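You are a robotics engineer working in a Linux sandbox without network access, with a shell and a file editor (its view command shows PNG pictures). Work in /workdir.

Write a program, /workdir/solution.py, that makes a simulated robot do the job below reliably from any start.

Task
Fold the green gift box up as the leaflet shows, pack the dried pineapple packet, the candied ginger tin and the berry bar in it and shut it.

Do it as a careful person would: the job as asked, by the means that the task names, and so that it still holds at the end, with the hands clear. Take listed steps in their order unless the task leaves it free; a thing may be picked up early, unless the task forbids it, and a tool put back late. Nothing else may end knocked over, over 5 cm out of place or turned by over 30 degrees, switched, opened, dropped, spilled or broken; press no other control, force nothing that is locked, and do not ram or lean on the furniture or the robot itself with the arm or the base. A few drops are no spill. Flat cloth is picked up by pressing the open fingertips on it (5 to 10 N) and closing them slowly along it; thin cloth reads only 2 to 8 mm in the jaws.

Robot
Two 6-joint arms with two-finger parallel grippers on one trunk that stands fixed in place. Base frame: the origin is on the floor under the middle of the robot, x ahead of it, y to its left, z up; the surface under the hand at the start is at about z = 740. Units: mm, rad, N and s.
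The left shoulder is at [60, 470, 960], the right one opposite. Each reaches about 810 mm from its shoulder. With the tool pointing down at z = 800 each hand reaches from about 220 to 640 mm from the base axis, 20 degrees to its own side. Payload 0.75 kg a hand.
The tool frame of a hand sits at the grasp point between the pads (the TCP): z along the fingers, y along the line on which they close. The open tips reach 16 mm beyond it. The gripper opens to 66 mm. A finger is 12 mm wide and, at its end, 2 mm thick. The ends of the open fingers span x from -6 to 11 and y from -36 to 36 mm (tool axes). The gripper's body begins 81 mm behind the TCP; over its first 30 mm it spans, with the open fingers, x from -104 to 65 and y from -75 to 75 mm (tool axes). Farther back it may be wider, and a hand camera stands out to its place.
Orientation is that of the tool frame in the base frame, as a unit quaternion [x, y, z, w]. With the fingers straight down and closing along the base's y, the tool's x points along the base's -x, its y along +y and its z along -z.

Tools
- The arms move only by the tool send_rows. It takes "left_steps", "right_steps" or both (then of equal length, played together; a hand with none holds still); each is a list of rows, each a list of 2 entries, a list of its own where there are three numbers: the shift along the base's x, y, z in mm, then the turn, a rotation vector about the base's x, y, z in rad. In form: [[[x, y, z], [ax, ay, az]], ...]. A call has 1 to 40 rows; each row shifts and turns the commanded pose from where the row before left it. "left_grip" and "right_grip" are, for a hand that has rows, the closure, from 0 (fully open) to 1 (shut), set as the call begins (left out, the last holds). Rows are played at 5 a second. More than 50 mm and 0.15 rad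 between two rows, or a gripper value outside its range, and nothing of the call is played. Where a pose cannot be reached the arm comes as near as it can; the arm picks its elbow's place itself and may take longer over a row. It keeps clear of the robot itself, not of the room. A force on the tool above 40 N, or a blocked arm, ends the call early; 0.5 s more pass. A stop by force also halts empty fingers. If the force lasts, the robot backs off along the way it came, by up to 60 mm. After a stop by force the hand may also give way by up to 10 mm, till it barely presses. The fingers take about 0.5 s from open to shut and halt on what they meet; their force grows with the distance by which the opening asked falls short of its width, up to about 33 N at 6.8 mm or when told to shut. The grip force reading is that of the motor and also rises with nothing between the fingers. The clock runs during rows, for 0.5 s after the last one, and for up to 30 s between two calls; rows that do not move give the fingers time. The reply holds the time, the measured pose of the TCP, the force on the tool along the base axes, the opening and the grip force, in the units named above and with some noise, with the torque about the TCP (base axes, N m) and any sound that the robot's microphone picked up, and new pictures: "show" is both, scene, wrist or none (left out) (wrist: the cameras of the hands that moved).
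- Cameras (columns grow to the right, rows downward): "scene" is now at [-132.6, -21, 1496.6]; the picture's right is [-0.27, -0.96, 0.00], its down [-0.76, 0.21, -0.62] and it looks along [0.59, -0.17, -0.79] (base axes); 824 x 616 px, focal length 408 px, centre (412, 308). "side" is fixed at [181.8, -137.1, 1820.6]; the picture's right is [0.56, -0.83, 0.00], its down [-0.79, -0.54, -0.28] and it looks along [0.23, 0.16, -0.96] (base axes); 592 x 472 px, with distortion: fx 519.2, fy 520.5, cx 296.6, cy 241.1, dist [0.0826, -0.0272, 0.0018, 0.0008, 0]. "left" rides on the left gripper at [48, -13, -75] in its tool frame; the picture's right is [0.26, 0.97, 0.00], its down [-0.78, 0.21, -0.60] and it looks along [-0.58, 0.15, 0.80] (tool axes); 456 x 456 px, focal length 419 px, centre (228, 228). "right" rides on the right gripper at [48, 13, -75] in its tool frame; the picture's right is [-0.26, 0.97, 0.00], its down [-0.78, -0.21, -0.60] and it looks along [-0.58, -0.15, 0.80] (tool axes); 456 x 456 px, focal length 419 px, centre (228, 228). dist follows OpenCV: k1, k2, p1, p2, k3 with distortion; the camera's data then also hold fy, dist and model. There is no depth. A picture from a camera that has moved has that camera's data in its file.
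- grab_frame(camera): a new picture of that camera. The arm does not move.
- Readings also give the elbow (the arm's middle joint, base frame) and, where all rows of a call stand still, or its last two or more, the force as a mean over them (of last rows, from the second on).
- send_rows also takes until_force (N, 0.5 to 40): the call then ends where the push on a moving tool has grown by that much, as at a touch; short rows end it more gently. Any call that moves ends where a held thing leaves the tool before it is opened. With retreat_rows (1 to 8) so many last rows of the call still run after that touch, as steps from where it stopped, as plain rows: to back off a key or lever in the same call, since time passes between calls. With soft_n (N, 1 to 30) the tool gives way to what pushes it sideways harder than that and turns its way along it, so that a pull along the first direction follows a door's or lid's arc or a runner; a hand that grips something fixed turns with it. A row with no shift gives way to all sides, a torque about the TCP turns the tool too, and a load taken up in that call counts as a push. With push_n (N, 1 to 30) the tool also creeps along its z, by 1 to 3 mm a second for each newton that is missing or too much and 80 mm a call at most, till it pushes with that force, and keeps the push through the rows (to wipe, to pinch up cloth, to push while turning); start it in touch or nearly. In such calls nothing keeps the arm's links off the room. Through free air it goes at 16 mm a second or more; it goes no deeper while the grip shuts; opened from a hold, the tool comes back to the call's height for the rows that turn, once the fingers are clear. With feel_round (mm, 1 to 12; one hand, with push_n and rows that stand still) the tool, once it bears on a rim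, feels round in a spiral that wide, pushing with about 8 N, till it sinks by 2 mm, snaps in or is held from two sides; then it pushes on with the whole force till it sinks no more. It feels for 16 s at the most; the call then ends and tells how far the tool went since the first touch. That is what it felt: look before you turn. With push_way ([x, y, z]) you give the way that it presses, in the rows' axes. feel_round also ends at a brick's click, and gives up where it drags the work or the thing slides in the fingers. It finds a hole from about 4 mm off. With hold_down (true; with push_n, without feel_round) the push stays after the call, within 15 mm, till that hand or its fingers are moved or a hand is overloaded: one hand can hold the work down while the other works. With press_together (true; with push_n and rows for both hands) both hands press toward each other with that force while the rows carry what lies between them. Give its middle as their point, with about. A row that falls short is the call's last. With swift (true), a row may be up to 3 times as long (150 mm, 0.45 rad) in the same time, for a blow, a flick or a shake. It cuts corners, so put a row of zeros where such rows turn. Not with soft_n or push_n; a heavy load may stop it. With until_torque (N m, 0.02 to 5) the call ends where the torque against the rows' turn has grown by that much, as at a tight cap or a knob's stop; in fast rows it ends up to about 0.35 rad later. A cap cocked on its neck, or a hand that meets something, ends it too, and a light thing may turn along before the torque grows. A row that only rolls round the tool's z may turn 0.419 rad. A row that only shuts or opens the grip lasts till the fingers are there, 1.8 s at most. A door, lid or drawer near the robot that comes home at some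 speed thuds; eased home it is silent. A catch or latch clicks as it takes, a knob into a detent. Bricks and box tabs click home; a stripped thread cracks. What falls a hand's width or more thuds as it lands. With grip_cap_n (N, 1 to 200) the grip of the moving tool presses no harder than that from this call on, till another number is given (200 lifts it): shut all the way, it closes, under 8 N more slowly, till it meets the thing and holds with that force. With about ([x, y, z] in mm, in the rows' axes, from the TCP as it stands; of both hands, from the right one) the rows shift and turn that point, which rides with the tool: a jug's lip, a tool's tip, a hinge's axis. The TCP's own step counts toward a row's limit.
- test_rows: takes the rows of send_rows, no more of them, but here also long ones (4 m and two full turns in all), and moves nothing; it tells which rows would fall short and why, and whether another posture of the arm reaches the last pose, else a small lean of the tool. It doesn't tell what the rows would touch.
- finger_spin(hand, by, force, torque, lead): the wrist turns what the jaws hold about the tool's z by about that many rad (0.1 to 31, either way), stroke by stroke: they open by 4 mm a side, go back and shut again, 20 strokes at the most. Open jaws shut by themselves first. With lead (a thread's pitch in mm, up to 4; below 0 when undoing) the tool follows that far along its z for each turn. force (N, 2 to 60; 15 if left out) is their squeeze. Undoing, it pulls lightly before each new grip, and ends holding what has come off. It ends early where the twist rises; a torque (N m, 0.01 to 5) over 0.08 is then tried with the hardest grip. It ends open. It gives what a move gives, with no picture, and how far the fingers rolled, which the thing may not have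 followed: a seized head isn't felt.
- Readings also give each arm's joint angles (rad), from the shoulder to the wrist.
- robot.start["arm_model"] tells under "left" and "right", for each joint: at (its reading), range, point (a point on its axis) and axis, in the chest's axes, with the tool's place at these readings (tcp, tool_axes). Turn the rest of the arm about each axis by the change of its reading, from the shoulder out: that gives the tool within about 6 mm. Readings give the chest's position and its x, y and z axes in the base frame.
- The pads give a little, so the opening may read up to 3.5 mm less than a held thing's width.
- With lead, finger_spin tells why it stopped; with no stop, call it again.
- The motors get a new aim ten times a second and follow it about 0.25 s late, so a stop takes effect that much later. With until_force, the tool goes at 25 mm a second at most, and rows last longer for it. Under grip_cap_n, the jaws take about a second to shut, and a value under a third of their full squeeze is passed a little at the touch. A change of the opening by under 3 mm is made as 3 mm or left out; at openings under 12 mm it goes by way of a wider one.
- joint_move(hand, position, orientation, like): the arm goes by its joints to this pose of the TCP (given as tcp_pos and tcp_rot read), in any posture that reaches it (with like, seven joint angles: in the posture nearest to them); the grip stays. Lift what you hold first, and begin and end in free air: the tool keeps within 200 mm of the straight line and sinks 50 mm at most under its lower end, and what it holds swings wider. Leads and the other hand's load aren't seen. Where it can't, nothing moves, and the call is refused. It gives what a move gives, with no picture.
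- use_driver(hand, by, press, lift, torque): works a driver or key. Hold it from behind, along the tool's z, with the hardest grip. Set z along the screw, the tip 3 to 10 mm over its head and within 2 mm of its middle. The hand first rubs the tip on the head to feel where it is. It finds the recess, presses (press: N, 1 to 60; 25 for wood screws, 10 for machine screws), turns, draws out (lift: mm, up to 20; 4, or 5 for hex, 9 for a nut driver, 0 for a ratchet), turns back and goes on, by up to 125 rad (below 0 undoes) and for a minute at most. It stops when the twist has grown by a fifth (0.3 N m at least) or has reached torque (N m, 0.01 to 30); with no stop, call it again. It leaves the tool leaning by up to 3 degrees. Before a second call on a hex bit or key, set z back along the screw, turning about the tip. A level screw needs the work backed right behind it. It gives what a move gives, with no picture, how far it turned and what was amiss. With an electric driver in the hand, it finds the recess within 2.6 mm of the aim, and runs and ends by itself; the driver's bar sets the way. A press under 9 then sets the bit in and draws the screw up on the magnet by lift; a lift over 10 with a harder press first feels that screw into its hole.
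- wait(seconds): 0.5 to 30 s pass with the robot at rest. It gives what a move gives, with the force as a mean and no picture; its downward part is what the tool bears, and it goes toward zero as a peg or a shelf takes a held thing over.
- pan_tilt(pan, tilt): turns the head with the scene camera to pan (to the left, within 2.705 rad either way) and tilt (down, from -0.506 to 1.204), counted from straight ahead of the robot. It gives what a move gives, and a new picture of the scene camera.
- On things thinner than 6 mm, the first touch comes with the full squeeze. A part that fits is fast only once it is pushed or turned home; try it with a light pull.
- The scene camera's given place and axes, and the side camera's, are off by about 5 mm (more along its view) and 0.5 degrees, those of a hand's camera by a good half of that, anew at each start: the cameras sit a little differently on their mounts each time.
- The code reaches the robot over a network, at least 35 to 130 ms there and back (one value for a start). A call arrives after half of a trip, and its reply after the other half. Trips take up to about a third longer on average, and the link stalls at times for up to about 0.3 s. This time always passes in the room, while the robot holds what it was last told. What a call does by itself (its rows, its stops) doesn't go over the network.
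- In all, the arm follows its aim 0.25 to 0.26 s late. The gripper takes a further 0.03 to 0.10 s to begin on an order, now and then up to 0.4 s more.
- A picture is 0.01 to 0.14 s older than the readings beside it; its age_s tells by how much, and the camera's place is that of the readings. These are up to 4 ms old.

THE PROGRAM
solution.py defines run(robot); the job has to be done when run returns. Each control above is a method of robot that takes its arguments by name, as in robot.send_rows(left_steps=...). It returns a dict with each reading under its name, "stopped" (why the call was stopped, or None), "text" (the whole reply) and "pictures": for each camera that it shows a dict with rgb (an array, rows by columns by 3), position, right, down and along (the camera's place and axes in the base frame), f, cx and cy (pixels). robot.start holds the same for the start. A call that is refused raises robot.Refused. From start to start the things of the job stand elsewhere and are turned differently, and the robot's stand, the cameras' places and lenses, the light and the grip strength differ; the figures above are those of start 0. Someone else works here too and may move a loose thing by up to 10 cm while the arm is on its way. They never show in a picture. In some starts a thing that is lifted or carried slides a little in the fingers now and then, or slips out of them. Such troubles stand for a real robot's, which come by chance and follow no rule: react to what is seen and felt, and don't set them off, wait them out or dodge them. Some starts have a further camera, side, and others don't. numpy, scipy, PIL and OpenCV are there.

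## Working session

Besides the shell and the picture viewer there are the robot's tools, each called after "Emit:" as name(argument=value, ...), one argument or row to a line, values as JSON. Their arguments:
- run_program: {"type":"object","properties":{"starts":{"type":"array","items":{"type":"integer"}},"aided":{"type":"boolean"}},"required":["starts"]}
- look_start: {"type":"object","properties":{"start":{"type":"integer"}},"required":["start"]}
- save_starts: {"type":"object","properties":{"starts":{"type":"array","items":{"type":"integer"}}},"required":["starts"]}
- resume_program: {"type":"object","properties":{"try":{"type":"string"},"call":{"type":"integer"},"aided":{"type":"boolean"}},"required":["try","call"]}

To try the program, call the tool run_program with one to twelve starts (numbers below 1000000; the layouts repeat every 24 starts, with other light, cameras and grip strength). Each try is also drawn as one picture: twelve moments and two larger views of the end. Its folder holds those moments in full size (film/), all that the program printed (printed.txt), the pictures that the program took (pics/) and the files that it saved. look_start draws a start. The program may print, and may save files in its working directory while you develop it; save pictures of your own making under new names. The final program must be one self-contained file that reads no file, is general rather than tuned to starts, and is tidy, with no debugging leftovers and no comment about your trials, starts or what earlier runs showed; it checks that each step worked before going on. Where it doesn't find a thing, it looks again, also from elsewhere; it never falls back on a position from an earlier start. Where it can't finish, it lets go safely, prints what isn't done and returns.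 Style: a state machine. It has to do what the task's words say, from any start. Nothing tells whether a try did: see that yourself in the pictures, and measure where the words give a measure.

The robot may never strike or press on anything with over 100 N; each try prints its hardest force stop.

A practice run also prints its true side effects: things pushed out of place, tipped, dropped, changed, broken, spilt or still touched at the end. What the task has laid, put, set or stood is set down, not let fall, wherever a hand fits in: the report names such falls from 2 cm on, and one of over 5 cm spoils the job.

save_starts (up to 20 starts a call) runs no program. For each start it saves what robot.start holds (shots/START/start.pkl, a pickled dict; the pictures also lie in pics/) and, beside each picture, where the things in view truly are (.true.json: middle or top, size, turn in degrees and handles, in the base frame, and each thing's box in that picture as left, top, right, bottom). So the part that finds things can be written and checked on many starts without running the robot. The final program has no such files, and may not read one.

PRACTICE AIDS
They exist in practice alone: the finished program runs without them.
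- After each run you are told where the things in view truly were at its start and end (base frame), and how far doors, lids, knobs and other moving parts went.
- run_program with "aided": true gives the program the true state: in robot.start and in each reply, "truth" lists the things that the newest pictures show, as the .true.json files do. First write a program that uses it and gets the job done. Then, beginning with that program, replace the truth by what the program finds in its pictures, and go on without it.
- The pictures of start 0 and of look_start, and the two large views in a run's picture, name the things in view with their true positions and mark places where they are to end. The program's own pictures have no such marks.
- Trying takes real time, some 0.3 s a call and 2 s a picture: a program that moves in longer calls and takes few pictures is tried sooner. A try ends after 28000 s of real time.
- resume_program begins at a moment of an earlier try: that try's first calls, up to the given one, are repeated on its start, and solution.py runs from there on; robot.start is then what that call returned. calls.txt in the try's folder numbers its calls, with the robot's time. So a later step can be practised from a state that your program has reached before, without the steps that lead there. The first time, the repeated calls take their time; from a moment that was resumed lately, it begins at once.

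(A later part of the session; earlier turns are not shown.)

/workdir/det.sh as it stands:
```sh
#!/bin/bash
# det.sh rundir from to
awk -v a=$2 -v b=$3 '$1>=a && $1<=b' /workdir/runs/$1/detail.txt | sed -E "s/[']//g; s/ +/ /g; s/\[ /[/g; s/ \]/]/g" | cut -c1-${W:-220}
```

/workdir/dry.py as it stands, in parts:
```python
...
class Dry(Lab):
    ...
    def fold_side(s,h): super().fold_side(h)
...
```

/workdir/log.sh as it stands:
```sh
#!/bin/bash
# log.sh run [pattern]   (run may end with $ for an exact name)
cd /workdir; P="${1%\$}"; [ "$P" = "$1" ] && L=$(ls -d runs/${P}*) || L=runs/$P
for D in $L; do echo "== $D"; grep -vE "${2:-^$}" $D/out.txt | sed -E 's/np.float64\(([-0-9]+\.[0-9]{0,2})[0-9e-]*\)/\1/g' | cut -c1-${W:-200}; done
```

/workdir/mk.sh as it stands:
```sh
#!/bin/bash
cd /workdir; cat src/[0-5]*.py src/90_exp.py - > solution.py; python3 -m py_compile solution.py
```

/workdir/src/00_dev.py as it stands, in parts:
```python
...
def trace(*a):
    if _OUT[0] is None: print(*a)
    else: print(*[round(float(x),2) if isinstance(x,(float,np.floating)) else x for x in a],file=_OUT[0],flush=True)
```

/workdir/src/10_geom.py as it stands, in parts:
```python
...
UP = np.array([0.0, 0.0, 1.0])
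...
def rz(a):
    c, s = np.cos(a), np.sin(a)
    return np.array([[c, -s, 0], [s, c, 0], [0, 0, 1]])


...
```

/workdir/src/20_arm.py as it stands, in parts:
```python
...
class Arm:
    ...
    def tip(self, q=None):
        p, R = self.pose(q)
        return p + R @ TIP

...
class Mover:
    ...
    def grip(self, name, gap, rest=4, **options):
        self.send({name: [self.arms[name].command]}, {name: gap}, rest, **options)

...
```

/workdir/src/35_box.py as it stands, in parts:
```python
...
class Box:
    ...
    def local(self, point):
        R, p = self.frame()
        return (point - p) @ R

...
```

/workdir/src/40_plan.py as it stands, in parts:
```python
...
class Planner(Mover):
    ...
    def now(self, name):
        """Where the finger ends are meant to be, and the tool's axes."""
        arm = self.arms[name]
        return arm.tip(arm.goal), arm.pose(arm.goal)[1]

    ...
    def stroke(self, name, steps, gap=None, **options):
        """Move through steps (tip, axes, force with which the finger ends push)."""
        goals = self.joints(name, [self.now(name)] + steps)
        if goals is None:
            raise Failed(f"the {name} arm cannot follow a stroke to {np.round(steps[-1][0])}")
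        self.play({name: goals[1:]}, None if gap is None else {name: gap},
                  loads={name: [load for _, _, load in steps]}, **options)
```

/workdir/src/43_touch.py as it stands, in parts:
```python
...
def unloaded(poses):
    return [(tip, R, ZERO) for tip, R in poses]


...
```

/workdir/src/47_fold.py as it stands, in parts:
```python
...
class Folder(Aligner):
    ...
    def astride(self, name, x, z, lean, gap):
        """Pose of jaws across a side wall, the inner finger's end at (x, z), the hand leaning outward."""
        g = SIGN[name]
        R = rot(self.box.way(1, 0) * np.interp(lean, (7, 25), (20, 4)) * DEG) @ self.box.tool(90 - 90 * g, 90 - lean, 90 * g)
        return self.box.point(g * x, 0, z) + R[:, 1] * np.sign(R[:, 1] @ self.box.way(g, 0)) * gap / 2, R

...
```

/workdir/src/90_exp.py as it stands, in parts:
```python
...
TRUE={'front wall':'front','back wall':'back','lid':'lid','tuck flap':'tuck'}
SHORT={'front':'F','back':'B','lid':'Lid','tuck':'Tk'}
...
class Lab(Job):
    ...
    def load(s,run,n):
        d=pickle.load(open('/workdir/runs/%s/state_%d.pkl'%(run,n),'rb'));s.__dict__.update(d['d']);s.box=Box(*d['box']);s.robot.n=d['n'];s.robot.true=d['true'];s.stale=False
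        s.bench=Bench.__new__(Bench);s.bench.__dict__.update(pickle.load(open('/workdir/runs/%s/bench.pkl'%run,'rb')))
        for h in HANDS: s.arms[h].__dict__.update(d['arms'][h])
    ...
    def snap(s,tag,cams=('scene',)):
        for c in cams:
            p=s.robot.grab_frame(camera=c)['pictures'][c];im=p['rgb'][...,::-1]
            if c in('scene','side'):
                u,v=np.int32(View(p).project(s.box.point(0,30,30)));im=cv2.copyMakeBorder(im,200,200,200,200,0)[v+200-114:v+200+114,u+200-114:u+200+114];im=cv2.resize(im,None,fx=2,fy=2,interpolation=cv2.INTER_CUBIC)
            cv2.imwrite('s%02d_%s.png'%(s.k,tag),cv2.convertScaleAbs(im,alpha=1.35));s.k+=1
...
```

```bash
cd /workdir && W=200 ./det.sh 079_start0 354 393 | sed -E 's/lFE=[0-9]+ lBE=[0-9]+ //; s/rFE=[0-9]+ rBE=[0-9]+ rW=[0-9]+//; s/Lid=-?[0-9]+//' | cut -c1-170; grep -n "click" runs/079_start*/out.txt | cut -c1-120
```

```text
354 [take, reach, travel] l [-83.6 39.7 62.9] is [-86.2 38.7 60.4] gap 24.1 F [-4. -4. 1.] ~381,-19,741/-92/0 F=88 B=75  rBE=89
356 [fold_side, take, slide] l [-83.5 35.8 35.2] is [-86. 35.5 34.5] gap 24.1 F [0. 0. 1.] ~381,-19,741/-92/0 F=88 B=75  rBE=89
357 [fold_side, take, settle] l [-83.5 35.8 35.2] is [-84.2 34.6 32.5] gap 24.1 F [-4. -5. 1.] ~381,-19,741/-92/0 F=88 B=75  rBE=89
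358 [fold_side, take, settle] l [-83.5 35.8 35.2] is [-84.1 35.5 34.3] gap 24.1 F [-5. -4. 1.] ~381,-19,741/-92/0 F=88 B=75  rBE=89
359 [fold_side, take, grip] l [-83.5 35.8 35.2] is [-84. 35.8 35.] gap 0.8 F [-5. -5. 1.] ~381,-20,741/-92/0 F=88 B=75  rBE=89
360 [fold_side, lean_back, follow] l [-83. 32.4 33.5] is [-83.6 32.6 32.9] gap 0.8 F [5. 6. 0.] ~381,-20,741/-92/0 F=88 B=81  rBE=89
361 [roll_wall, reach, travel] r [201.7 0.6 22.1] is [202.5 -0.3 22.8] gap 32.1 F [-0. 0. 1.] ~381,-20,741/-92/0 B=81  rO=24
362 [sides, fold_side, roll_wall] r [99.7 0.5 71.] is [99.6 -3.5 72.8] gap 32.1 F [2. -1. 1.] ~382,-16,741/-93/0 B=81 rFE=89 rBE=89 rO=86 rT=7 rI=6
363 [sides, fold_side, roll_wall] r [75. 0.5 49.2] is [75.4 -2.4 47.6] gap 32.1 F [2. -3. 3.] ~380,-15,741/-94/0 B=82 rFE=90 rBE=90 rO=90 rT=66 rI=19
364 [sides, fold_side, roll_wall] r [71.9 0.7 26.9] is [74.2 -4. 23.1] gap 32.1 F [3. -1. 2.] ~379,-18,742/-93/1 B=82 rFE=90 rBE=90 rO=90 rT=67 rI=77
365 [sides, fold_side, squeeze_wall] r [74. 0.3 23.9] is [76.2 -3.6 21.6] gap 25.2 F [2. -2. 2.] ~380,-19,742/-92/1 B=82 rFE=90 rBE=90 rO=90 rT=67 rI=85
366 [sides, fold_side, squeeze_wall] r [77.5 0.2 23.3] is [78.6 -3.3 21.] gap 18.3 F [2. -2. 2.] ~380,-19,741/-92/0 B=81 rFE=89 rBE=89 rO=89 rT=70 rI=90
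367 [sides, fold_side, squeeze_wall] r [80.5 0.1 23.5] is [81.5 -3. 19.9] gap 12.0 F [-4. 1. -2.] ~381,-19,741/-92/0 B=81 rFE=89 rBE=89 rO=89 rT=69 rI=101
368 [sides, fold_side, squeeze_wall] r [82.5 0.1 23.6] is [84.1 -3.4 20.] gap 7.8 F [-2. 2. -2.] ~380,-20,742/-92/0 B=81 rFE=90 rBE=90 rO=90 rT=69 rI=109
369 [fold_side, lean_back, follow] l [-83. 27. 29.9] is [-83.1 27.1 29.2] gap 0.8 F [3. 4. 2.] ~381,-21,741/-92/0 B=91 rFE=90 rBE=90 rO=90 rT=68 rI=109
370 [fold_side, lock_wall, grip] r [82.5 0.1 23.6] is [85.8 -3. 19.8] gap 5.7 F [-2. 1. 1.] ~381,-21,741/-92/0 B=91 rFE=90 rBE=90 rO=90 rT=70 rI=110
371 [sides, fold_side, lock_wall] r [83. 0.1 13.6] is [86. -4.6 8.9] gap 6.0 F [-3. 2. 14.] ~380,-21,741/-92/0 B=91 rFE=90 rBE=90 rO=90 rT=72 rI=108
372 [sides, fold_side, lock_wall] r [86. -4.6 8.9] is [85.8 -4.6 9.1] gap 5.9 F [-3. 2. -0.] ~380,-21,741/-92/0 B=91 rFE=90 rBE=90 rO=90 rT=72 rI=108
373 [fold_side, lock_wall, grip] r [86. -4.6 8.9] is [84.8 -6.3 9.2] gap 13.0 F [-3. 1. -2.] ~379,-22,741/-92/0 B=91 rFE=89 rBE=89 rO=89 rT=66 rI=106
374 [sides, fold_side, lock_wall] r [81. 0.1 25.4] is [83.3 -2.6 20.8] gap 13.3 F [0. -0. -5.] ~382,-22,744/-91/2 B=92 rFE=89 rBE=89 rO=89 rT=63 rI=107
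375 [fold_side, lock_wall, grip] r [81. 0.1 25.4] is [83.7 -1.4 22.1] gap 5.9 F [-1. 1. -4.] ~384,-20,744/-92/2 B=92 rFE=90 rBE=90 rO=90 rT=65 rI=115
376 [sides, fold_side, lock_wall] r [83. 0.1 13.6] is [87.2 -5.6 8.7] gap 5.7 F [-1. -0. 21.] ~380,-22,742/-92/0 B=91 rFE=90 rBE=90 rO=90 rT=70 rI=110
377 [sides, fold_side, lock_wall] r [87.2 -5.6 8.7] is [86.1 -4.5 8.8] gap 5.7 F [-0. 1. 0.] ~381,-21,742/-92/0 B=91 rFE=90 rBE=90 rO=90 rT=71 rI=109
378 [fold_side, lock_wall, grip] r [87.2 -5.6 8.7] is [84.7 -5.5 9.2] gap 12.7 F [-1. 1. -1.] ~380,-22,742/-91/0 B=91 rFE=89 rBE=89 rO=90 rT=65 rI=108
379 [sides, fold_side, lock_wall] r [81. 0.1 25.4] is [82.7 -0.8 18.] gap 13.2 F [0. -0. -4.] ~384,-21,745/-91/1 B=92 rFE=89 rBE=90 rO=89 rT=62 rI=108
380 [fold_side, lock_wall, grip] r [81. 0.1 25.4] is [83.8 -0.5 18.6] gap 5.7 F [3. -0. 0.] ~384,-20,745/-91/1 B=92 rFE=90 rBE=90 rO=90 rT=65 rI=115
381 [sides, fold_side, lock_wall] r [83. 0.1 13.6] is [87.2 -5.7 11.] gap 5.6 F [-0. 1. 25.] ~380,-22,742/-91/1 B=91 rFE=90 rBE=90 rO=90 rT=71 rI=109
382 [sides, fold_side, lock_wall] r [87.2 -5.7 11.] is [86.9 -5.6 11.1] gap 5.6 F [-1. 1. -0.] ~380,-22,742/-92/1 B=91 rFE=90 rBE=90 rO=90 rT=72 rI=108
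383 [fold_side, lock_wall, grip] r [87.2 -5.7 11.] is [85.1 -6.5 11.9] gap 12.7 F [-2. 2. -2.] ~380,-22,742/-92/1 B=90 rFE=89 rBE=89 rO=89 rT=65 rI=107
384 [sides, fold_side, lock_wall] r [81. 0.1 25.4] is [84.3 -3.4 20.9] gap 12.9 F [-1. 1. -4.] ~382,-23,745/-91/1 B=92 rFE=89 rBE=90 rO=89 rT=62 rI=108
385 [sides, fold_side, grip] r [81. 0.1 25.4] is [82.6 -2.4 25.3] gap 24.1 F [-2. 1. -2.] ~384,-25,743/-89/1 F=87 rFE=89 rBE=89 rO=88 rT=54 rI=96
386 [sides, fold_side, slide] r [83.9 -18.7 77.] is [85.5 -19.1 73.6] gap 23.9 F [-3. 2. -2.] ~376,-20,742/-94/1 B=90 rFE=89 rBE=89 rO=52 rT=41 rI=68
387 [sides, fold_side, leave] l [-83. 27. 29.9] is [-79.1 27.8 34.7] gap 0.8 F [-1. -0. -2.] ~379,-23,744/-94/3 B=88 rFE=89 rBE=89 rO=52 rT=41 rI=68
388 [fold_side, leave, grip] l [-83. 27. 29.9] is [-79.3 29. 35.4] gap 21.8 F [0. -0. -1.] ~378,-23,741/-94/0 B=77 rFE=89 rBE=89 rO=51 rT=41 rI=68
389 [fold_side, leave, slide] l [-83. 20.2 79.4] is [-83.4 21.5 80.4] gap 21.8 F [0. 1. -2.] ~378,-23,741/-94/0 F=87 rFE=89 rBE=89 rO=51 rT=41 rI=68
390 [sides, look, travel] l [-276. -84.3 258.4] is [-277.9 -84.7 257.] gap 21.8 F [2. 3. 0.] ~378,-23,741/-94/0 F=87 B=77   rO=51 rT=41 rI=68
391 [sides, look, travel] r [282.7 -55.9 257.5] is [284.8 -57.9 254.6] gap 23.9 F [-1. 3. 1.] ~378,-23,741/-94/0 rT=41 rI=68
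392 [sides, look, travel] l [-276. -84.3 258.4] is [-278.7 -85.3 256.5] gap 65.9 F [1. 3. 0.] ~378,-23,741/-94/0 rT=41 rI=68
393 [sides, look, travel] r [282.7 -55.9 257.5] is [285.2 -58.3 254.4] gap 65.9 F [-0. 2. 1.] ~378,-23,741/-94/0 rT=41 rI=68
runs/079_start18/out.txt:86:   TEXT 396 heard: click
runs/079_start18/out.txt:97:   TEXT 450 heard: click
runs/079_start3/out.txt:77:   TEXT 407 heard: click
runs/079_start3/out.txt:86:   TEXT 461 heard: click
runs/079_start9/out.txt:71:   TEXT 352 heard: click
runs/079_start9/out.txt:101:   TEXT 613 heard: click
```

```bash
cd /workdir && f(){ W=220 ./det.sh $1 $2 $3 | sed -E 's/ (l|r)(FE|BE|W)=-?[0-9]+//g; s/Lid=-?[0-9]+//; s/(sides|fold_side), //g' | cut -c1-150; echo; }; f 079_start18 392 397; f 079_start3 403 408; f 079_start9 348 353;  W=150 ./log.sh 079_start9 'calib|drag |take|pinch|blank|good ' | sed -n '33,66p' | sed -E 's/ (l|r)(FE|BE|W)=-?[0-9]+//g'
```

```text
392 [squeeze_wall] r [80.5 0.1 23.5] is [82.7 -3.8 21.2] gap 11.2 F [-3. 2. -2.] ~387,-22,742/-89/0 B=81 rO=89 rT=72 rI=100
393 [squeeze_wall] r [82.5 0.1 23.6] is [84.1 -4.1 21.] gap 7.2 F [-4. 2. -2.] ~387,-21,742/-89/0 B=81 rO=90 rT=72 rI=106
394 [lean_back, follow] l [-83. 27. 29.9] is [-82.7 24.9 29.6] gap 0.7 F [5. 2. 2.] ~387,-22,741/-89/0 B=90 rO=90 rT=72 rI=107
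395 [lock_wall, grip] r [82.5 0.1 23.6] is [85.2 -4.5 20.7] gap 5.8 F [-3. 2. -0.] ~387,-23,741/-89/0 B=91 rO=90 rT=73 rI=107
396 [lock_wall] r [83. 0.1 13.6] is [85.5 -5.1 11.4] gap 6.1 F [-2. 2. 17.] ~386,-23,741/-89/0 B=91 rO=90 rT=89 rI=91
397 [lock_wall] r [85.5 -5.1 11.4] is [86.7 -7.1 11.3] gap 6.1 F [-3. 3. -0.] ~384,-24,741/-89/0 B=91 rO=90 rT=89 rI=91

403 [lock_wall] r [82.4 -1.2 10.9] is [83.1 0.1 11.8] gap 6.1 F [0. -1. 0.] ~383,-25,742/-89/0 B=91 rO=90 rT=76 rI=104
404 [lock_wall, grip] r [82.4 -1.2 10.9] is [82.1 0.3 12.4] gap 12.9 F [1. -0. -2.] ~383,-24,741/-89/0 B=91 rO=90 rT=75 rI=104
405 [lock_wall] r [81. 0.1 25.4] is [82.1 -0.6 23.2] gap 12.9 F [-0. -0. -2.] ~383,-24,741/-89/0 B=91 rO=90 rT=75 rI=104
406 [lock_wall, grip] r [81. 0.1 25.4] is [82.7 0.1 24.5] gap 5.9 F [2. -0. 0.] ~383,-24,742/-89/0 B=91 rO=90 rT=75 rI=105
407 [lock_wall] r [83. 0.1 13.6] is [82.5 -1.4 12.4] gap 6.1 F [-4. 4. 19.] ~383,-24,742/-90/0 B=91 rO=90 rT=89 rI=91
408 [lock_wall] r [82.5 -1.4 12.4] is [82.9 -0. 12.6] gap 5.9 F [1. -0. 0.] ~384,-25,742/-89/0 B=91 rO=90 rT=89 rI=91

348 [lock_wall] r [82. -2.3 14.9] is [82.3 -2.9 15.2] gap 5.9 F [2. -0. -1.] ~378,-16,742/-92/0 B=89 rO=90 rT=86 rI=95
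349 [lock_wall, grip] r [82. -2.3 14.9] is [79.5 -3.8 16.4] gap 12.9 F [1. -0. -2.] ~379,-17,742/-92/0 B=89 rO=90 rT=84 rI=95
350 [lock_wall] r [81. 0.1 25.4] is [79.7 -2.7 24.9] gap 12.9 F [1. 0. -2.] ~379,-17,742/-92/0 B=89 rO=90 rT=84 rI=95
351 [lock_wall, grip] r [81. 0.1 25.4] is [80.8 -1.5 25.6] gap 5.9 F [-0. 1. 1.] ~380,-15,742/-92/0 B=89 rO=90 rT=84 rI=96
352 [lock_wall] r [83. 0.1 13.6] is [82.1 -4.8 13.] gap 6.2 F [-7. 5. 20.] ~379,-16,742/-92/1 B=89 rO=90 rT=90 rI=90
353 [lock_wall] r [82.1 -4.8 13.] is [81.9 -5.8 13.] gap 5.9 F [0. 1. -0.] ~378,-16,742/-92/0 B=89 rO=90 rT=90 rI=90

STEP fold_side left call 427
LOOK [374.85 -44.67] -98 F=91 B=90 Lid=-82 lO=18 rO=90 rT=87 rI=92
STEP shift_by_front call 469
LOOK [387.85 -18.67] -92 F=90 B=89 Lid=-83 lO=18 rO=89 rT=87 rI=92
STEP fold_side left call 486
LOOK [389.85 -22.67] -93 F=91 B=89 Lid=-83 lO=18 rO=90 rT=86 rI=93
STEP fold_side left call 529
LOOK [386.85 -26.67] -98 F=91 B=89 Lid=-84 lO=15 rO=90 rT=86 rI=93
STEP shift_by_front call 571
LOOK [388.85 -17.67] -91 F=90 B=89 Lid=-84 lO=15 rO=90 rT=86 rI=93
STEP fold_side left call 588
   TEXT 605 stopped in row 3 (left hand): the held thing left the tool; the commanded pose is now the measured one
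   TEXT 609 stopped in row 3 (left hand): the held thing left the tool; the commanded pose is now the measured one
   TEXT 613 heard: click
LOOK [387.85 -19.67] -91 F=90 B=90 Lid=-83 lO=90 lT=96 lI=83 rO=90 rT=85 rI=94
STEP shift_by_wall fill call 637
LOOK [400.85  14.33] -151 F=90 B=90 Lid=-84 lO=90 lT=96 lI=84 rO=90 rT=84 rI=95
STEP pack pineapple packet call 655
LOOK [400.85  14.33] -151 F=90 B=90 Lid=-84 lO=90 lT=96 lI=84 rO=90 rT=84 rI=95
  packed pineapple packet 0.76 [-40.46  -0.59] 359
STEP pack ginger tin call 675
LOOK [400.85  14.33] -151 F=90 B=90 Lid=-84 lO=90 lT=96 lI=84 rO=90 rT=84 rI=95 pin:[-40.  -2. 755.  29.   0.]
  packed pineapple packet 0.76 [-40.31  -0.32] 361
  packed ginger tin 0.68 [48.21  0.71] 151
STEP pack berry bar call 698
LOOK [409.85  19.33] -152 F=90 B=90 Lid=-84 lO=90 lT=96 lI=84 rO=90 rT=84 rI=95 pin:[-40.  -2. 755.  29.   0.] gin:[
  packed pineapple packet 0.71 [-40.3   -1.03] 360
  packed ginger tin 0.45 [56.03  1.99] 152
  packed berry bar 0.62 [7.58 3.53] 362
STEP nudge ginger tin call 721
STEP free_hands call 721
LOOK [409.85  19.33] -152 F=90 B=90 Lid=-84 lO=90 lT=96 lI=84 rO=90 rT=84 rI=95 pin:[-40.  -2. 755.  29.   0.] gin:[
STEP shift_by_wall fill call 725
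LOOK [403.85  11.33] -151 F=90 B=90 Lid=-83 lO=90 lT=96 lI=84 rO=90 rT=84 rI=95 pin:[-40.  -2. 755.  29.   0.] gin:[
```

```bash
cd /workdir && grep -B1 "STEP fold_side" runs/07[6-9]*/out.txt | grep LOOK | grep -v "rT=\|lT=" | cut -c1-130; ls runs/079_start0/state_* | tr '\n' ' '; ./mk.sh <<'E'
def exp(s):
    s.load('079_start0',353)
    def tr(tag):
        r=s.robot.grab_frame(camera='scene');r2=s.robot.grab_frame(camera='right')
        T={TRUE[n[15:]]:t['now'] for n,t in s.robot.true.items() if n.startswith('green gift box') and 'now' in t}
        trace(tag,*['%s=%.1f'%(SHORT[k],T[k]) for k in ('front','back','right outer','right top','right inner','right front ear','right back ear')],'clicks',s.clicks,'gap',s.arms[RIGHT].gap,s.box.local(s.arms[RIGHT].tip()),rz(-s.box.place[2])@s.arms[RIGHT].force)
    def lock(name,lean):
        c=s.clicks
        tr('start');s.grip(name,0,rest=6,grip_cap_n=12);tr('squeezed')
        for z,sh in ((22,.4),(21,.85),(18,1)):
            s.stroke(name,[(*s.astride(name,79.5,z,lean,7),-15*sh*UP)],rest=2);tr('z%d'%z)
        s.snap('a',('right','scene'))
        for l in (8,13,3,-3,-8,3):
            if s.clicks>c: break
            s.stroke(name,[(*s.astride(name,79.5,18,l,7),-15*UP)],rest=2);tr('lean%d'%l)
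        for dx in (4,-4,0):
            if s.clicks>c: break
            s.stroke(name,[(*s.astride(name,79.5+dx,17,lean,7),-15*UP)],rest=2);tr('dx%d'%dx)
        raise KeyboardInterrupt
    s.lock_wall=lock
    s.fold_side(RIGHT)
E
```

```text
runs/076_start12/out.txt-LOOK [388.63  -4.27] -91 F=85 B=74 Lid=-84 lFE=89 lBE=89 rFE=88 rBE=89 rW=73 rO=24
runs/078_start22/out.txt-LOOK [393.89 -32.85] -95 F=88 B=71 Lid=-83 lFE=89 lBE=88 rFE=88 rBE=90 rW=53 rO=23
runs/078_start22/out.txt-LOOK [393.89 -32.85] -95 F=88 B=71 Lid=-83 lFE=89 lBE=88 rFE=88 rBE=90 rW=53 rO=23
runs/078_start22/out.txt-LOOK [393.89 -32.85] -95 F=88 B=71 Lid=-83 lFE=89 lBE=88 rFE=88 rBE=90 rW=53 rO=23
runs/078_start22/out.txt-LOOK [393.89 -32.85] -95 F=88 B=71 Lid=-83 lFE=89 lBE=88 rFE=88 rBE=90 rW=53 rO=23
runs/078_start22/out.txt-LOOK [393.89 -32.85] -95 F=88 B=71 Lid=-83 lFE=89 lBE=88 rFE=88 rBE=90 rW=53 rO=23
runs/078_start22/out.txt-LOOK [393.89 -32.85] -95 F=88 B=71 Lid=-83 lFE=89 lBE=88 rFE=88 rBE=90 rW=53 rO=23
runs/078_start5/out.txt-LOOK [384.8  -16.97] -89 F=87 B=77 Lid=-80 lFE=89 lBE=89 rFE=88 rBE=89 rW=57 rO=24
runs/078_start9/out.txt-LOOK [392.81 -20.35] -91 F=87 B=76 Lid=-81 lFE=89 lBE=89 rFE=88 rBE=89 rW=54 rO=24
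runs/079_start0/out.txt-LOOK [384.45 -14.41] -93 F=88 B=75 Lid=-80 lFE=89 lBE=89 rFE=88 rBE=89 rW=56 rO=24
runs/079_start18/out.txt-LOOK [391.57 -20.93] -90 F=88 B=77 Lid=-85 lFE=89 lBE=89 rFE=88 rBE=89 rW=54 rO=23
runs/079_start3/out.txt-LOOK [379.58 -22.95] -90 F=89 B=76 Lid=-81 lFE=89 lBE=88 rFE=88 rBE=88 rW=53 rO=24
runs/079_start3/out.txt-LOOK [384.58 -27.95] -90 F=89 B=76 Lid=-82 lFE=89 lBE=88 rFE=88 rBE=88 rW=53 rO=24
runs/079_start9/out.txt-LOOK [389.85 -18.67] -92 F=88 B=76 Lid=-81 lFE=89 lBE=89 rFE=87 rBE=89 rW=53 rO=22
runs/079_start0/state_1014.pkl runs/079_start0/state_105.pkl runs/079_start0/state_1059.pkl runs/079_start0/state_117.pkl runs/079_start0/state_147.pkl runs/079_start0/state_166.pkl runs/079_start0/state_189.pkl runs/079_start0/state_212.pkl runs/079_start0/state_227.pkl runs/079_start0/state_244.pkl runs/079_start0/state_267.pkl runs/079_start0/state_290.pkl runs/079_start0/state_313.pkl runs/079_start0/state_336.pkl runs/079_start0/state_353.pkl runs/079_start0/state_38.pkl runs/079_start0/state_396.pkl runs/079_start0/state_443.pkl runs/079_start0/state_458.pkl runs/079_start0/state_502.pkl runs/079_start0/state_51.pkl runs/079_start0/state_547.pkl runs/079_start0/state_581.pkl runs/079_start0/state_596.pkl runs/079_start0/state_639.pkl runs/079_start0/state_65.pkl runs/079_start0/state_682.pkl runs/079_start0/state_728.pkl runs/079_start0/state_74.pkl runs/079_start0/state_773.pkl runs/079_start0/state_814.pkl runs/079_start0/state_828.pkl runs/079_start0/state_86.pkl runs/079_start0/state_874.pkl runs/079_start0/state_920.pkl runs/079_start0/state_93.pkl runs/079_start0/state_967.pkl 
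```

Emit:
resume_program(
  try="079_start0",
  call=353,
  aided=true,
)

```text
start 0: the program ran to its end; ended at 1006 s after 59 calls; force stops 0; side effects: giftbox left back ear is still touched; giftbox right side is still touched; giftbox right inner is still touched; picture: runs/080_start0/film.png
truly, at the start (base frame, mm): green gift box middle [401.0, -179.0, 741.0], turned 171.0 degrees; dried pineapple packet middle [274.0, 81.0, 753.0], turned 158.0 degrees; green gift box inside top [400.0, -183.0, 742.0], turned 171.0 degrees; candied ginger tin middle [413.0, 166.0, 753.0], turned -12.0 degrees; berry bar middle [552.0, 23.0, 750.0], turned 62.0 degrees; green gift box back wall middle [388.0, -254.0, 741.0], turned to -0.0 degrees (shut 90.0, open 0.0); green gift box lid middle [376.0, -328.0, 741.0], turned to -0.0 degrees (shut 90.0, open 0.0); green gift box left back ear middle [493.0, -269.0, 741.0], turned to 0.0 degrees (shut 90.0, open 0.0); green gift box left lid wing middle [471.0, -345.0, 741.0], turned to 0.0 degrees (shut 90.0, open 0.0); green gift box tuck flap middle [365.0, -398.0, 741.0], turned to -0.0 degrees (shut 90.0, open 0.0); green gift box left outer wall middle [510.0, -197.0, 741.0], turned to -0.0 degrees (shut 90.0, open 0.0); green gift box right lid wing middle [282.0, -314.0, 741.0], turned to 0.0 degrees (shut 90.0, open 0.0); green gift box right back ear middle [285.0, -235.0, 741.0], turned to 0.0 degrees (shut 90.0, open 0.0); green gift box left wall top middle [537.0, -201.0, 741.0], turned to -0.0 degrees (shut 90.0, open 0.0); chard marker middle [365.0, 275.0, 775.0], turned -90.0 degrees; green gift box left inner wall middle [564.0, -206.0, 741.0], turned to -0.0 degrees (shut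 90.0, open 0.0)
truly, at the end (base frame, mm): green gift box middle [374.0, -23.0, 741.0], turned -93.0 degrees; dried pineapple packet middle [274.0, 81.0, 753.0], turned 158.0 degrees; green gift box inside top [378.0, -23.0, 742.0], turned -93.0 degrees; candied ginger tin middle [264.0, 175.0, 753.0], turned 169.0 degrees; berry bar middle [487.0, 176.0, 750.0], turned 91.0 degrees; green gift box right outer wall middle [370.0, -109.0, 766.0], turned to 89.7 degrees (shut 90.0, open 0.0); green gift box right inner wall middle [370.0, -104.0, 768.0], turned to 105.5 degrees (shut 90.0, open 0.0); green gift box left back ear middle [407.0, 59.0, 764.0], turned to 90.2 degrees (shut 90.0, open 0.0); green gift box right front ear middle [340.0, -105.0, 765.0], turned to 89.5 degrees (shut 90.0, open 0.0); green gift box right wall top middle [370.0, -106.0, 792.0], turned to 74.9 degrees (shut 90.0, open 0.0); green gift box right back ear middle [399.0, -108.0, 764.0], turned to 89.5 degrees (shut 90.0, open 0.0); green gift box left outer wall middle [380.0, 88.0, 741.0], turned to 0.2 degrees (shut 90.0, open 0.0); green gift box left front ear middle [348.0, 63.0, 765.0], turned to 88.4 degrees (shut 90.0, open 0.0); green gift box left lid wing middle [480.0, 68.0, 800.0], turned to -0.9 degrees (shut 90.0, open 0.0); green gift box left wall top middle [381.0, 115.0, 741.0], turned to -0.4 degrees (shut 90.0, open 0.0); green gift box back wall middle [425.0, -25.0, 766.0], turned to 90.6 degrees (shut 90.0, open 0.0)
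truly, parts that move: green gift box back wall turns from 90 (shut) to 0 (open) degrees: -0 at the start, -3.6 to 142.8 on the way, 90.6 at the end; green gift box lid turns from 90 (shut) to 0 (open) degrees: -0 at the start, -82.8 to 10.3 on the way, -80.2 at the end; green gift box left back ear turns from 90 (shut) to 0 (open) degrees: 0 at the start, -10.5 to 151.3 on the way, 90.2 at the end; green gift box left lid wing turns from 90 (shut) to 0 (open) degrees: 0 at the start, -1 to 0.5 on the way, -0.9 at the end; green gift box tuck flap turns from 90 (shut) to 0 (open) degrees: -0 at the start, -0.5 to 0.6 on the way, 0 at the end; green gift box left outer wall turns from 90 (shut) to 0 (open) degrees: -0 at the start, -0.2 to 0.7 on the way, 0.2 at the end; green gift box right lid wing turns from 90 (shut) to 0 (open) degrees: 0 at the start, 0 to 107.1 on the way, 55.6 at the end; green gift box right back ear turns from 90 (shut) to 0 (open) degrees: 0 at the start, -10.5 to 153.2 on the way, 89.5 at the end
```

```bash
cd /workdir && ./log.sh 080
```

```text
== runs/080_start0
STEP fold_side right call 353
  pinch left left back ear (32.21, (-108, 96, (0.12, -1), 16, -1))
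  take left 0.8
start F=87.6 B=90.6 rO=89.9 rT=67.5 rI=112.5 rFE=89.5 rBE=89.5 clicks 0 gap 6.7 [84.94 -3.13 18.52] [-1.96  1.2  -1.9 ]
squeezed F=87.6 B=90.7 rO=89.9 rT=67.9 rI=112.2 rFE=89.5 rBE=89.5 clicks 0 gap 5.7 [85.72 -2.7  18.92] [-2.58  1.47 -0.5 ]
z22 F=87.6 B=90.7 rO=89.9 rT=67.9 rI=112.2 rFE=89.5 rBE=89.5 clicks 0 gap 5.7 [86.3  -3.16 17.9 ] [ 1.65 -1.02  6.5 ]
z21 F=87.6 B=90.7 rO=89.9 rT=68.7 rI=111.5 rFE=89.5 rBE=89.5 clicks 0 gap 5.7 [86.26 -3.22 17.53] [-0.07  1.5  14.3 ]
z18 F=87.6 B=90.7 rO=89.8 rT=70.8 rI=109.4 rFE=89.5 rBE=89.5 clicks 0 gap 6.0 [86.3  -3.44 13.73] [-0.68  1.57 15.  ]
lean8 F=87.6 B=90.7 rO=89.8 rT=71.6 rI=108.6 rFE=89.5 rBE=89.5 clicks 0 gap 6.9 [85.95 -3.75 12.73] [-5.77  3.32  5.7 ]
lean13 F=87.6 B=90.7 rO=89.5 rT=70.6 rI=105.9 rFE=89.4 rBE=89.5 clicks 0 gap 9.8 [87.46 -6.05 11.12] [-5.4   3.84  7.1 ]
lean3 F=87.6 B=90.7 rO=89.8 rT=72.4 rI=107.9 rFE=89.5 rBE=89.5 clicks 0 gap 5.7 [90.75 -6.95  7.35] [ 2.35 -0.88 10.6 ]
lean-3 F=87.6 B=90.7 rO=90.4 rT=72.8 rI=107.5 rFE=89.8 rBE=89.8 clicks 0 gap 6.2 [91.03 -6.95  6.82] [ 3.34 -0.64 10.7 ]
   NEAR 398 right {'hands': 0}
lean-8 F=87.6 B=90.6 rO=90.5 rT=73.7 rI=106.6 rFE=90.0 rBE=90.0 clicks 0 gap 7.1 [ 85.93 -11.62   6.48] [ 2.9  -1.96 10.  ]
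lean3 F=87.6 B=90.6 rO=89.7 rT=74.2 rI=106.1 rFE=89.5 rBE=89.5 clicks 0 gap 5.9 [ 85.67 -11.29   6.1 ] [-5.29  1.64  3.5 ]
dx4 F=87.6 B=90.6 rO=89.7 rT=74.3 rI=106.0 rFE=89.5 rBE=89.5 clicks 0 gap 5.9 [ 88.79 -12.15   6.09] [-5.2   1.94  1.2 ]
dx-4 F=87.6 B=90.6 rO=89.7 rT=74.7 rI=105.6 rFE=89.5 rBE=89.5 clicks 0 gap 5.9 [ 87.31 -10.28   5.34] [ 5.2  -3.85 12.  ]
dx0 F=87.6 B=90.6 rO=89.7 rT=74.9 rI=105.5 rFE=89.5 rBE=89.5 clicks 0 gap 5.7 [ 87.86 -10.8    5.32] [-5.11  2.05  2.2 ]
ABORT KeyboardInterrupt() 
END calls 412 real 35 cpu 2
```

```bash
cd /workdir && f(){ W=220 ./det.sh $1 $2 $3 | sed -E 's/ (l|r)(FE|BE|W)=-?[0-9]+//g; s/Lid=-?[0-9]+//; s/(sides|fold_side), //g; s/ rO=[0-9]+ rT=[0-9]+ rI=[0-9]+//' | cut -c1-150; echo; }; f 079_start18 436 451 | grep " l \["; f 079_start3 447 461| grep " l \["; f 079_start9 433 452| grep " l \["; f 079_start9 594 613| grep " l \["; f 079_start9 338 347
```

```text
436 [roll_wall] l [-75. 0.5 49.2] is [-76. -2.7 45.4] gap 32.0 F [-2. -3. 2.] ~390,-27,741/-90/0 F=90 lO=87 lT=80 lI=12
437 [roll_wall] l [-71.9 0.7 26.9] is [-72.1 -3.5 23.1] gap 32.0 F [-3. -3. 3.] ~390,-27,741/-90/0 F=90 lO=90 lT=102 lI=37
442 [squeeze_wall] l [-74. 0. 22.8] is [-74.2 -3.6 20.] gap 25.2 F [-3. -3. 2.] ~391,-25,741/-89/0 F=90 B=90  lO=90 lT=102 lI=47 rT=87 rI=92
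443 [squeeze_wall] l [-77.5 -0.3 21.6] is [-75.7 -4.3 20.4] gap 17.3 F [-2. -3. 3.] ~391,-28,741/-89/0 F=90 B=90  lO=90 lT=102 lI=60 rT=87 rI=92
444 [squeeze_wall] l [-80.5 -0.2 21.3] is [-78.5 -3.9 20.7] gap 13.3 F [4. 3. -1.] ~391,-27,741/-89/0 F=90 B=90  lO=90 lT=82 lI=86 rT=87 rI=92
445 [squeeze_wall] l [-82.5 -0.1 22.1] is [-80.4 -4.3 19.9] gap 7.9 F [2. 1. -0.] ~392,-29,741/-88/0 F=89 B=89  lO=90 lT=86 lI=94 rT=87 rI=92
448 [squeeze_wall] l [-82.5 -0.1 22.1] is [-82.2 -2.4 19.5] gap 7.6 F [4. 2. -2.] ~393,-27,741/-89/0 F=89 B=89  lO=90 lT=87 lI=94 rT=87 rI=92
449 [squeeze_wall] l [-82.5 -0. 22.8] is [-83.5 -1.9 19.6] gap 7.6 F [5. 2. -2.] ~392,-25,741/-90/0 F=89 B=89  lO=90 lT=87 lI=92 rT=87 rI=92
450 [lock_wall, grip] l [-82.5 -0. 22.8] is [-84. -2.7 20.] gap 5.8 F [5. 2. -1.] ~393,-25,741/-89/0 F=89 B=89  lO=90 lT=88 lI=93 rT=87 rI=92
451 [lock_wall] l [-83. -0. 13.8] is [-83.3 -3.9 10.7] gap 6.1 F [4. 2. 16.] ~393,-25,742/-89/1 F=89 B=89  lO=90 lT=96 lI=85 rI=92
447 [roll_wall] l [-71.9 0.7 26.9] is [-72.1 0.1 24.6] gap 32.1 F [-3. -2. 2.] ~389,-27,741/-90/0 F=91 lO=90 lT=104 lI=32
452 [squeeze_wall] l [-74. 0. 22.7] is [-75. 0.2 20.5] gap 25.8 F [-4. -3. 2.] ~389,-26,741/-90/0 F=91 B=91  lO=90 lT=102 lI=44 rT=88 rI=91
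453 [squeeze_wall] l [-77.5 -0.3 21.6] is [-77.1 -1.1 21.4] gap 17.3 F [-4. -2. 2.] ~390,-29,741/-89/0 F=91 B=91  lO=90 lT=103 lI=57 rT=88 rI=91
454 [squeeze_wall] l [-80.5 -0.2 21.3] is [-79.9 -0.8 22.2] gap 13.1 F [2. 1. -2.] ~390,-28,741/-89/0 F=91 B=91  lO=90 lT=82 lI=86 rT=88 rI=91
455 [squeeze_wall] l [-82.5 -0.1 22.1] is [-81.4 -1.3 21.7] gap 6.3 F [0. 0. 2.] ~391,-30,741/-88/0 F=91 B=91  lO=90 lT=71 lI=109 rT=88 rI=91
458 [squeeze_wall] l [-82.5 -0.1 22.1] is [-82. -0.6 22.3] gap 7.8 F [2. 2. -0.] ~392,-29,741/-88/0 F=91 B=89  lO=91 lT=71 lI=108 rT=88 rI=91
459 [squeeze_wall] l [-82.5 0. 22.8] is [-83.5 -3. 19.8] gap 8.6 F [5. 2. -2.] ~391,-27,741/-88/0 F=91 B=89  lO=90 lT=74 lI=103 rT=88 rI=91
460 [lock_wall, grip] l [-82.5 0. 22.8] is [-83.4 -3. 19.9] gap 5.7 F [3. 2. -1.] ~390,-28,741/-89/0 F=91 B=89  lO=90 lT=72 lI=108 rT=88 rI=91
461 [lock_wall] l [-83. -0. 13.7] is [-84.2 -3.6 11.2] gap 6.1 F [3. 2. 16.] ~390,-27,742/-89/1 F=91 B=89  lO=90 lT=91 lI=89 rI=91
434 [roll_wall, reach, travel] l [-205.7 0.6 12.3] is [-204.2 -2.2 11.5] gap 32.0 F [-0. -1. 3.] ~378,-34,741/-94/0 F=91 B=90 lO=12
435 [roll_wall] l [-99.7 0.5 71.] is [-94.6 -4.2 70.7] gap 32.0 F [-3. -2. 1.] ~378,-34,741/-94/0 F=91 lO=18 lT=-2 lI=-2
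436 [roll_wall] l [-75. 0.5 49.2] is [-76.6 -3.1 43.9] gap 32.0 F [-2. -1. 1.] ~378,-34,741/-94/0 F=91 lO=18 lT=-2 lI=-2
437 [roll_wall] l [-71.9 0.7 26.9] is [-72.8 -4.2 22.4] gap 32.0 F [-2. -2. 1.] ~378,-34,741/-94/0 F=91 lO=18 lT=-2 lI=-2
442 [squeeze_wall] l [-74. -0. 22.8] is [-73.8 -4.5 19.7] gap 25.0 F [-3. -1. 2.] ~380,-36,741/-94/0 F=91 B=90  lO=18 rT=87 rI=92
443 [squeeze_wall] l [-77.5 -0.3 21.6] is [-76.9 -4.6 18.8] gap 17.9 F [-4. -2. 0.] ~380,-37,741/-93/0 F=91 B=90  lO=18 rI=92
444 [squeeze_wall] l [-80.5 -0.2 21.3] is [-81. -4.7 18.7] gap 11.7 F [3. 2. -1.] ~380,-38,741/-93/0 F=91 B=90  lO=18 rI=92
445 [squeeze_wall] l [-82.5 -0.1 22.1] is [-81.3 -3.5 19.1] gap 7.4 F [4. 2. -2.] ~380,-38,741/-93/0 F=91 B=90  lO=18 rT=87 rI=92
446 [squeeze_wall] l [-82.5 -0. 22.8] is [-82.8 -2.4 19.6] gap 7.4 F [4. 2. -1.] ~380,-38,741/-93/0 F=91 B=90  lO=18 rT=87 rI=92
447 [lock_wall, grip] l [-82.5 -0. 22.8] is [-83.2 -3.1 19.4] gap 0.8 F [3. 2. 1.] ~380,-37,741/-93/0 F=91 B=90  lO=18 rT=87 rI=92
448 [lock_wall] l [-83. -0. 13.8] is [-82.1 -3.4 18.] gap 0.8 F [-1. -0. 29.] ~379,-37,741/-93/0 F=92 B=90  lO=18 rT=87 rI=92
449 [lock_wall] l [-82.1 -3.4 18.] is [-80.3 -4.8 19.3] gap 0.8 F [-0. 0. -2.] ~378,-39,741/-93/0 F=91 B=90  lO=18 rT=87 rI=92
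450 [lock_wall, grip] l [-82.1 -3.4 18.] is [-80. -4.6 19.8] gap 12.9 F [-1. -0. -1.] ~378,-39,741/-93/0 F=91 B=90  lO=18 rT=87 rI=92
451 [lock_wall] l [-81. 0. 25.8] is [-79.1 -3.2 25.1] gap 12.9 F [0. -0. -2.] ~378,-39,741/-93/0 F=91 B=90  lO=18 rT=87 rI=92
452 [lock_wall, grip] l [-81. 0. 25.8] is [-78.2 -2.4 26.6] gap 0.8 F [0. 1. 0.] ~379,-41,741/-93/0 F=91 B=90  lO=18 rT=87 rI=92
595 [roll_wall, reach, travel] l [-207.3 0.6 12.3] is [-207.3 0.9 11.] gap 32.0 F [0. 1. 2.] ~378,-15,741/-91/0 F=90 B=89 lO=14
596 [roll_wall] l [-99.7 0.5 71.] is [-97.3 -2.6 70.7] gap 32.0 F [-3. -2. 1.] ~379,-17,741/-91/0 F=90 lO=90 lT=9 lI=5
597 [roll_wall] l [-75. 0.5 49.2] is [-75.6 -2.4 46.4] gap 32.0 F [-2. -3. 3.] ~379,-17,741/-91/0 F=90 lO=89 lT=62 lI=27
598 [roll_wall] l [-71.9 0.7 26.9] is [-73.2 -3.3 24.3] gap 32.0 F [-2. -3. 2.] ~379,-17,741/-91/0 F=90 lO=89 lT=101 lI=35
603 [squeeze_wall] l [-74. -0. 22.8] is [-76.5 -3.4 20.6] gap 25.4 F [-4. -2. 1.] ~379,-17,741/-92/0 F=90 B=89  lO=89 lT=100 lI=50 rT=85 rI=94
604 [squeeze_wall] l [-77.5 -0.3 21.6] is [-78. -3.8 20.4] gap 16.8 F [-3. -0. 2.] ~380,-20,741/-91/0 F=90 B=89  lO=89 lT=100 lI=62 rT=85 rI=94
605 [squeeze_wall] l [-80.5 -0.2 21.3] is [-80.2 -2.6 21.] gap 10.9 F [1. 1. 0.] ~381,-21,741/-91/0 F=90 B=89  lO=89 lT=77 lI=97 rT=85 rI=94
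608 [squeeze_wall] l [-80.5 -0.2 21.3] is [-80. -2.7 20.7] gap 10.5 F [-3. -3. 4.] ~381,-21,741/-91/0 F=90 B=89  lO=89 lT=77 lI=97 rT=85 rI=94
609 [squeeze_wall] l [-82.5 -0.1 22.1] is [-81.9 -2.5 21.] gap 12.1 F [0. 1. 0.] ~382,-18,741/-91/0 F=90 B=89  lO=89 lT=74 lI=97 rT=85 rI=94
612 [squeeze_wall] l [-82.5 -0.1 22.1] is [-81.5 -2.5 19.6] gap 7.0 F [3. 1. 5.] ~383,-21,741/-90/0 F=90 B=89  lO=90 lT=87 lI=94 rT=85 rI=94
613 [squeeze_wall] l [-82.5 -0. 22.8] is [-84.5 -2.1 20.5] gap 6.6 F [4. 3. -2.] ~384,-17,744/-90/2 F=90 B=89  lO=90 lT=88 lI=92 rI=94
338 [squeeze_wall] r [80.5 0.1 23.5] is [78.4 -2.9 23.] gap 10.5 F [-4. 2. -1.] ~377,-14,741/-93/0 B=82
339 [squeeze_wall] r [82.5 0.1 23.6] is [80.5 -2.8 23.] gap 8.2 F [-4. 2. -2.] ~377,-15,741/-93/0 B=82
340 [lean_back, follow] l [-83. 27. 29.9] is [-84.7 26.9 28.8] gap 0.8 F [4. 4. 1.] ~378,-16,741/-93/0 B=91
341 [lock_wall, grip] r [82.5 0.1 23.6] is [82.2 -2. 22.8] gap 5.9 F [-2. 1. 0.] ~378,-16,741/-93/0 B=89
342 [lock_wall] r [83. 0.1 13.6] is [82.8 -3.7 9.4] gap 6.2 F [-5. 3. 11.] ~377,-17,741/-92/0 B=89
343 [lock_wall] r [82.8 -3.7 9.4] is [80.8 -2.1 10.2] gap 6.2 F [-1. 2. 1.] ~379,-15,742/-92/0 B=89
344 [lock_wall, grip] r [82.8 -3.7 9.4] is [79.7 -3.4 10.4] gap 13.3 F [0. 1. -2.] ~378,-17,741/-92/0 B=89
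345 [lock_wall] r [81. 0.1 25.4] is [79.8 -1.2 23.9] gap 13.3 F [0. -0. -3.] ~378,-17,742/-92/1 B=90
346 [lock_wall, grip] r [81. 0.1 25.4] is [81.5 -0.3 25.1] gap 5.9 F [1. -0. -1.] ~379,-16,743/-92/1 B=90
347 [lock_wall] r [83. 0.1 13.6] is [82. -2.3 14.9] gap 5.9 F [-4. 4. 20.] ~378,-16,741/-92/0 B=89
```

```bash
cd /workdir && cat > /tmp/tr.py <<'E'
def mktr(s,name,w=None):
    w=w or name
    def tr(tag):
        r=s.robot.grab_frame(camera='scene');r2=s.robot.grab_frame(camera=name)
        T={TRUE[n[15:]]:t['now'] for n,t in s.robot.true.items() if n.startswith('green gift box') and 'now' in t}
        trace(tag,*['%s=%.1f'%(SHORT[k],T[k]) for k in ('front','back',w+' outer',w+' top',w+' inner')],'clicks',s.clicks,'gap',s.arms[name].gap,np.round(s.box.local(s.arms[name].tip())),np.round(rz(-s.box.place[2])@s.arms[name].force))
    return tr
E
cat /tmp/tr.py - <<'E' | ./mk.sh
def exp(s):
    s.load('079_start0',353);tr=mktr(s,RIGHT)
    def lock(name,lean):
        c=s.clicks
        tr('start')
        for z0,S,P in ((40,12,15),(44,20,24)):
            s.grip(name,10,grip_cap_n=200)
            s.stroke(name,unloaded([s.astride(name,76.5,z,lean,10) for z in (30,z0)]),rest=2);tr('up')
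            s.grip(name,0,rest=6,grip_cap_n=S);tr('squeezed')
            for z,sh in ((z0,.4),(z0-1,.85),(z0-4,1),(z0-7,1),(z0-10,1)):
                s.stroke(name,[(*s.astride(name,79.5,z,lean,7),-P*sh*UP)],rest=2);tr('z%d'%z)
            s.stroke(name, unloaded([(s.arms[name].tip(), s.now(name)[1])]))
            if s.clicks>c: break
        raise KeyboardInterrupt
    s.lock_wall=lock
    s.fold_side(RIGHT)
E
```

```text
(no output)
```

Emit:
resume_program(
  try="079_start0",
  call=353,
  aided=true,
)

```text
start 0: the program ran to its end; ended at 1013 s after 65 calls; force stops 0; side effects: giftbox left back ear is still touched; giftbox right side is still touched; giftbox right inner is still touched; picture: runs/081_start0/film.png
truly, at the start (base frame, mm): green gift box middle [401.0, -179.0, 741.0], turned 171.0 degrees; dried pineapple packet middle [274.0, 81.0, 753.0], turned 158.0 degrees; green gift box inside top [400.0, -183.0, 742.0], turned 171.0 degrees; candied ginger tin middle [413.0, 166.0, 753.0], turned -12.0 degrees; berry bar middle [552.0, 23.0, 750.0], turned 62.0 degrees; green gift box back wall middle [388.0, -254.0, 741.0], turned to -0.0 degrees (shut 90.0, open 0.0); green gift box lid middle [376.0, -328.0, 741.0], turned to -0.0 degrees (shut 90.0, open 0.0); green gift box left back ear middle [493.0, -269.0, 741.0], turned to 0.0 degrees (shut 90.0, open 0.0); green gift box left lid wing middle [471.0, -345.0, 741.0], turned to 0.0 degrees (shut 90.0, open 0.0); green gift box tuck flap middle [365.0, -398.0, 741.0], turned to -0.0 degrees (shut 90.0, open 0.0); green gift box left outer wall middle [510.0, -197.0, 741.0], turned to -0.0 degrees (shut 90.0, open 0.0); green gift box right lid wing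 middle [282.0, -314.0, 741.0], turned to 0.0 degrees (shut 90.0, open 0.0); green gift box right back ear middle [285.0, -235.0, 741.0], turned to 0.0 degrees (shut 90.0, open 0.0); green gift box left wall top middle [537.0, -201.0, 741.0], turned to -0.0 degrees (shut 90.0, open 0.0); chard marker middle [365.0, 275.0, 775.0], turned -90.0 degrees; green gift box left inner wall middle [564.0, -206.0, 741.0], turned to -0.0 degrees (shut 90.0, open 0.0)
truly, at the end (base frame, mm): green gift box middle [373.0, -28.0, 742.0], turned -92.0 degrees; dried pineapple packet middle [274.0, 81.0, 753.0], turned 158.0 degrees; green gift box inside top [377.0, -28.0, 743.0], turned -92.0 degrees; candied ginger tin middle [264.0, 175.0, 753.0], turned 169.0 degrees; berry bar middle [487.0, 176.0, 750.0], turned 91.0 degrees; green gift box right wall top middle [370.0, -112.0, 793.0], turned to 59.4 degrees (shut 90.0, open 0.0); green gift box right inner wall middle [370.0, -110.0, 770.0], turned to 120.4 degrees (shut 90.0, open 0.0); green gift box right outer wall middle [370.0, -114.0, 767.0], turned to 90.3 degrees (shut 90.0, open 0.0); green gift box left back ear middle [405.0, 54.0, 766.0], turned to 88.9 degrees (shut 90.0, open 0.0); green gift box right front ear middle [340.0, -111.0, 766.0], turned to 89.7 degrees (shut 90.0, open 0.0); green gift box right back ear middle [399.0, -113.0, 765.0], turned to 89.7 degrees (shut 90.0, open 0.0); green gift box left outer wall middle [377.0, 83.0, 743.0], turned to 0.9 degrees (shut 90.0, open 0.0); green gift box left front ear middle [346.0, 57.0, 766.0], turned to 88.3 degrees (shut 90.0, open 0.0); green gift box left lid wing middle [478.0, 64.0, 802.0], turned to -0.9 degrees (shut 90.0, open 0.0); green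 gift box left wall top middle [378.0, 110.0, 743.0], turned to 0.3 degrees (shut 90.0, open 0.0); green gift box back wall middle [424.0, -30.0, 768.0], turned to 90.1 degrees (shut 90.0, open 0.0)
truly, parts that move: green gift box back wall turns from 90 (shut) to 0 (open) degrees: -0 at the start, -0 to 91.7 on the way, 90.1 at the end; green gift box lid turns from 90 (shut) to 0 (open) degrees: -0 at the start, -80.2 to -0 on the way, -80.2 at the end; green gift box left back ear turns from 90 (shut) to 0 (open) degrees: 0 at the start, 0 to 91.2 on the way, 88.9 at the end; green gift box left lid wing turns from 90 (shut) to 0 (open) degrees: 0 at the start, -1 to 0 on the way, -0.9 at the end; green gift box tuck flap turns from 90 (shut) to 0 (open) degrees: -0 at the start, -0 to -0 on the way, 0 at the end; green gift box left outer wall turns from 90 (shut) to 0 (open) degrees: -0 at the start, -0 to 2.6 on the way, 0.9 at the end; green gift box right lid wing turns from 90 (shut) to 0 (open) degrees: 0 at the start, 0 to 0 on the way, 0 at the end; green gift box right back ear turns from 90 (shut) to 0 (open) degrees: 0 at the start, 0 to 89.8 on the way, 89.7 at the end
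```

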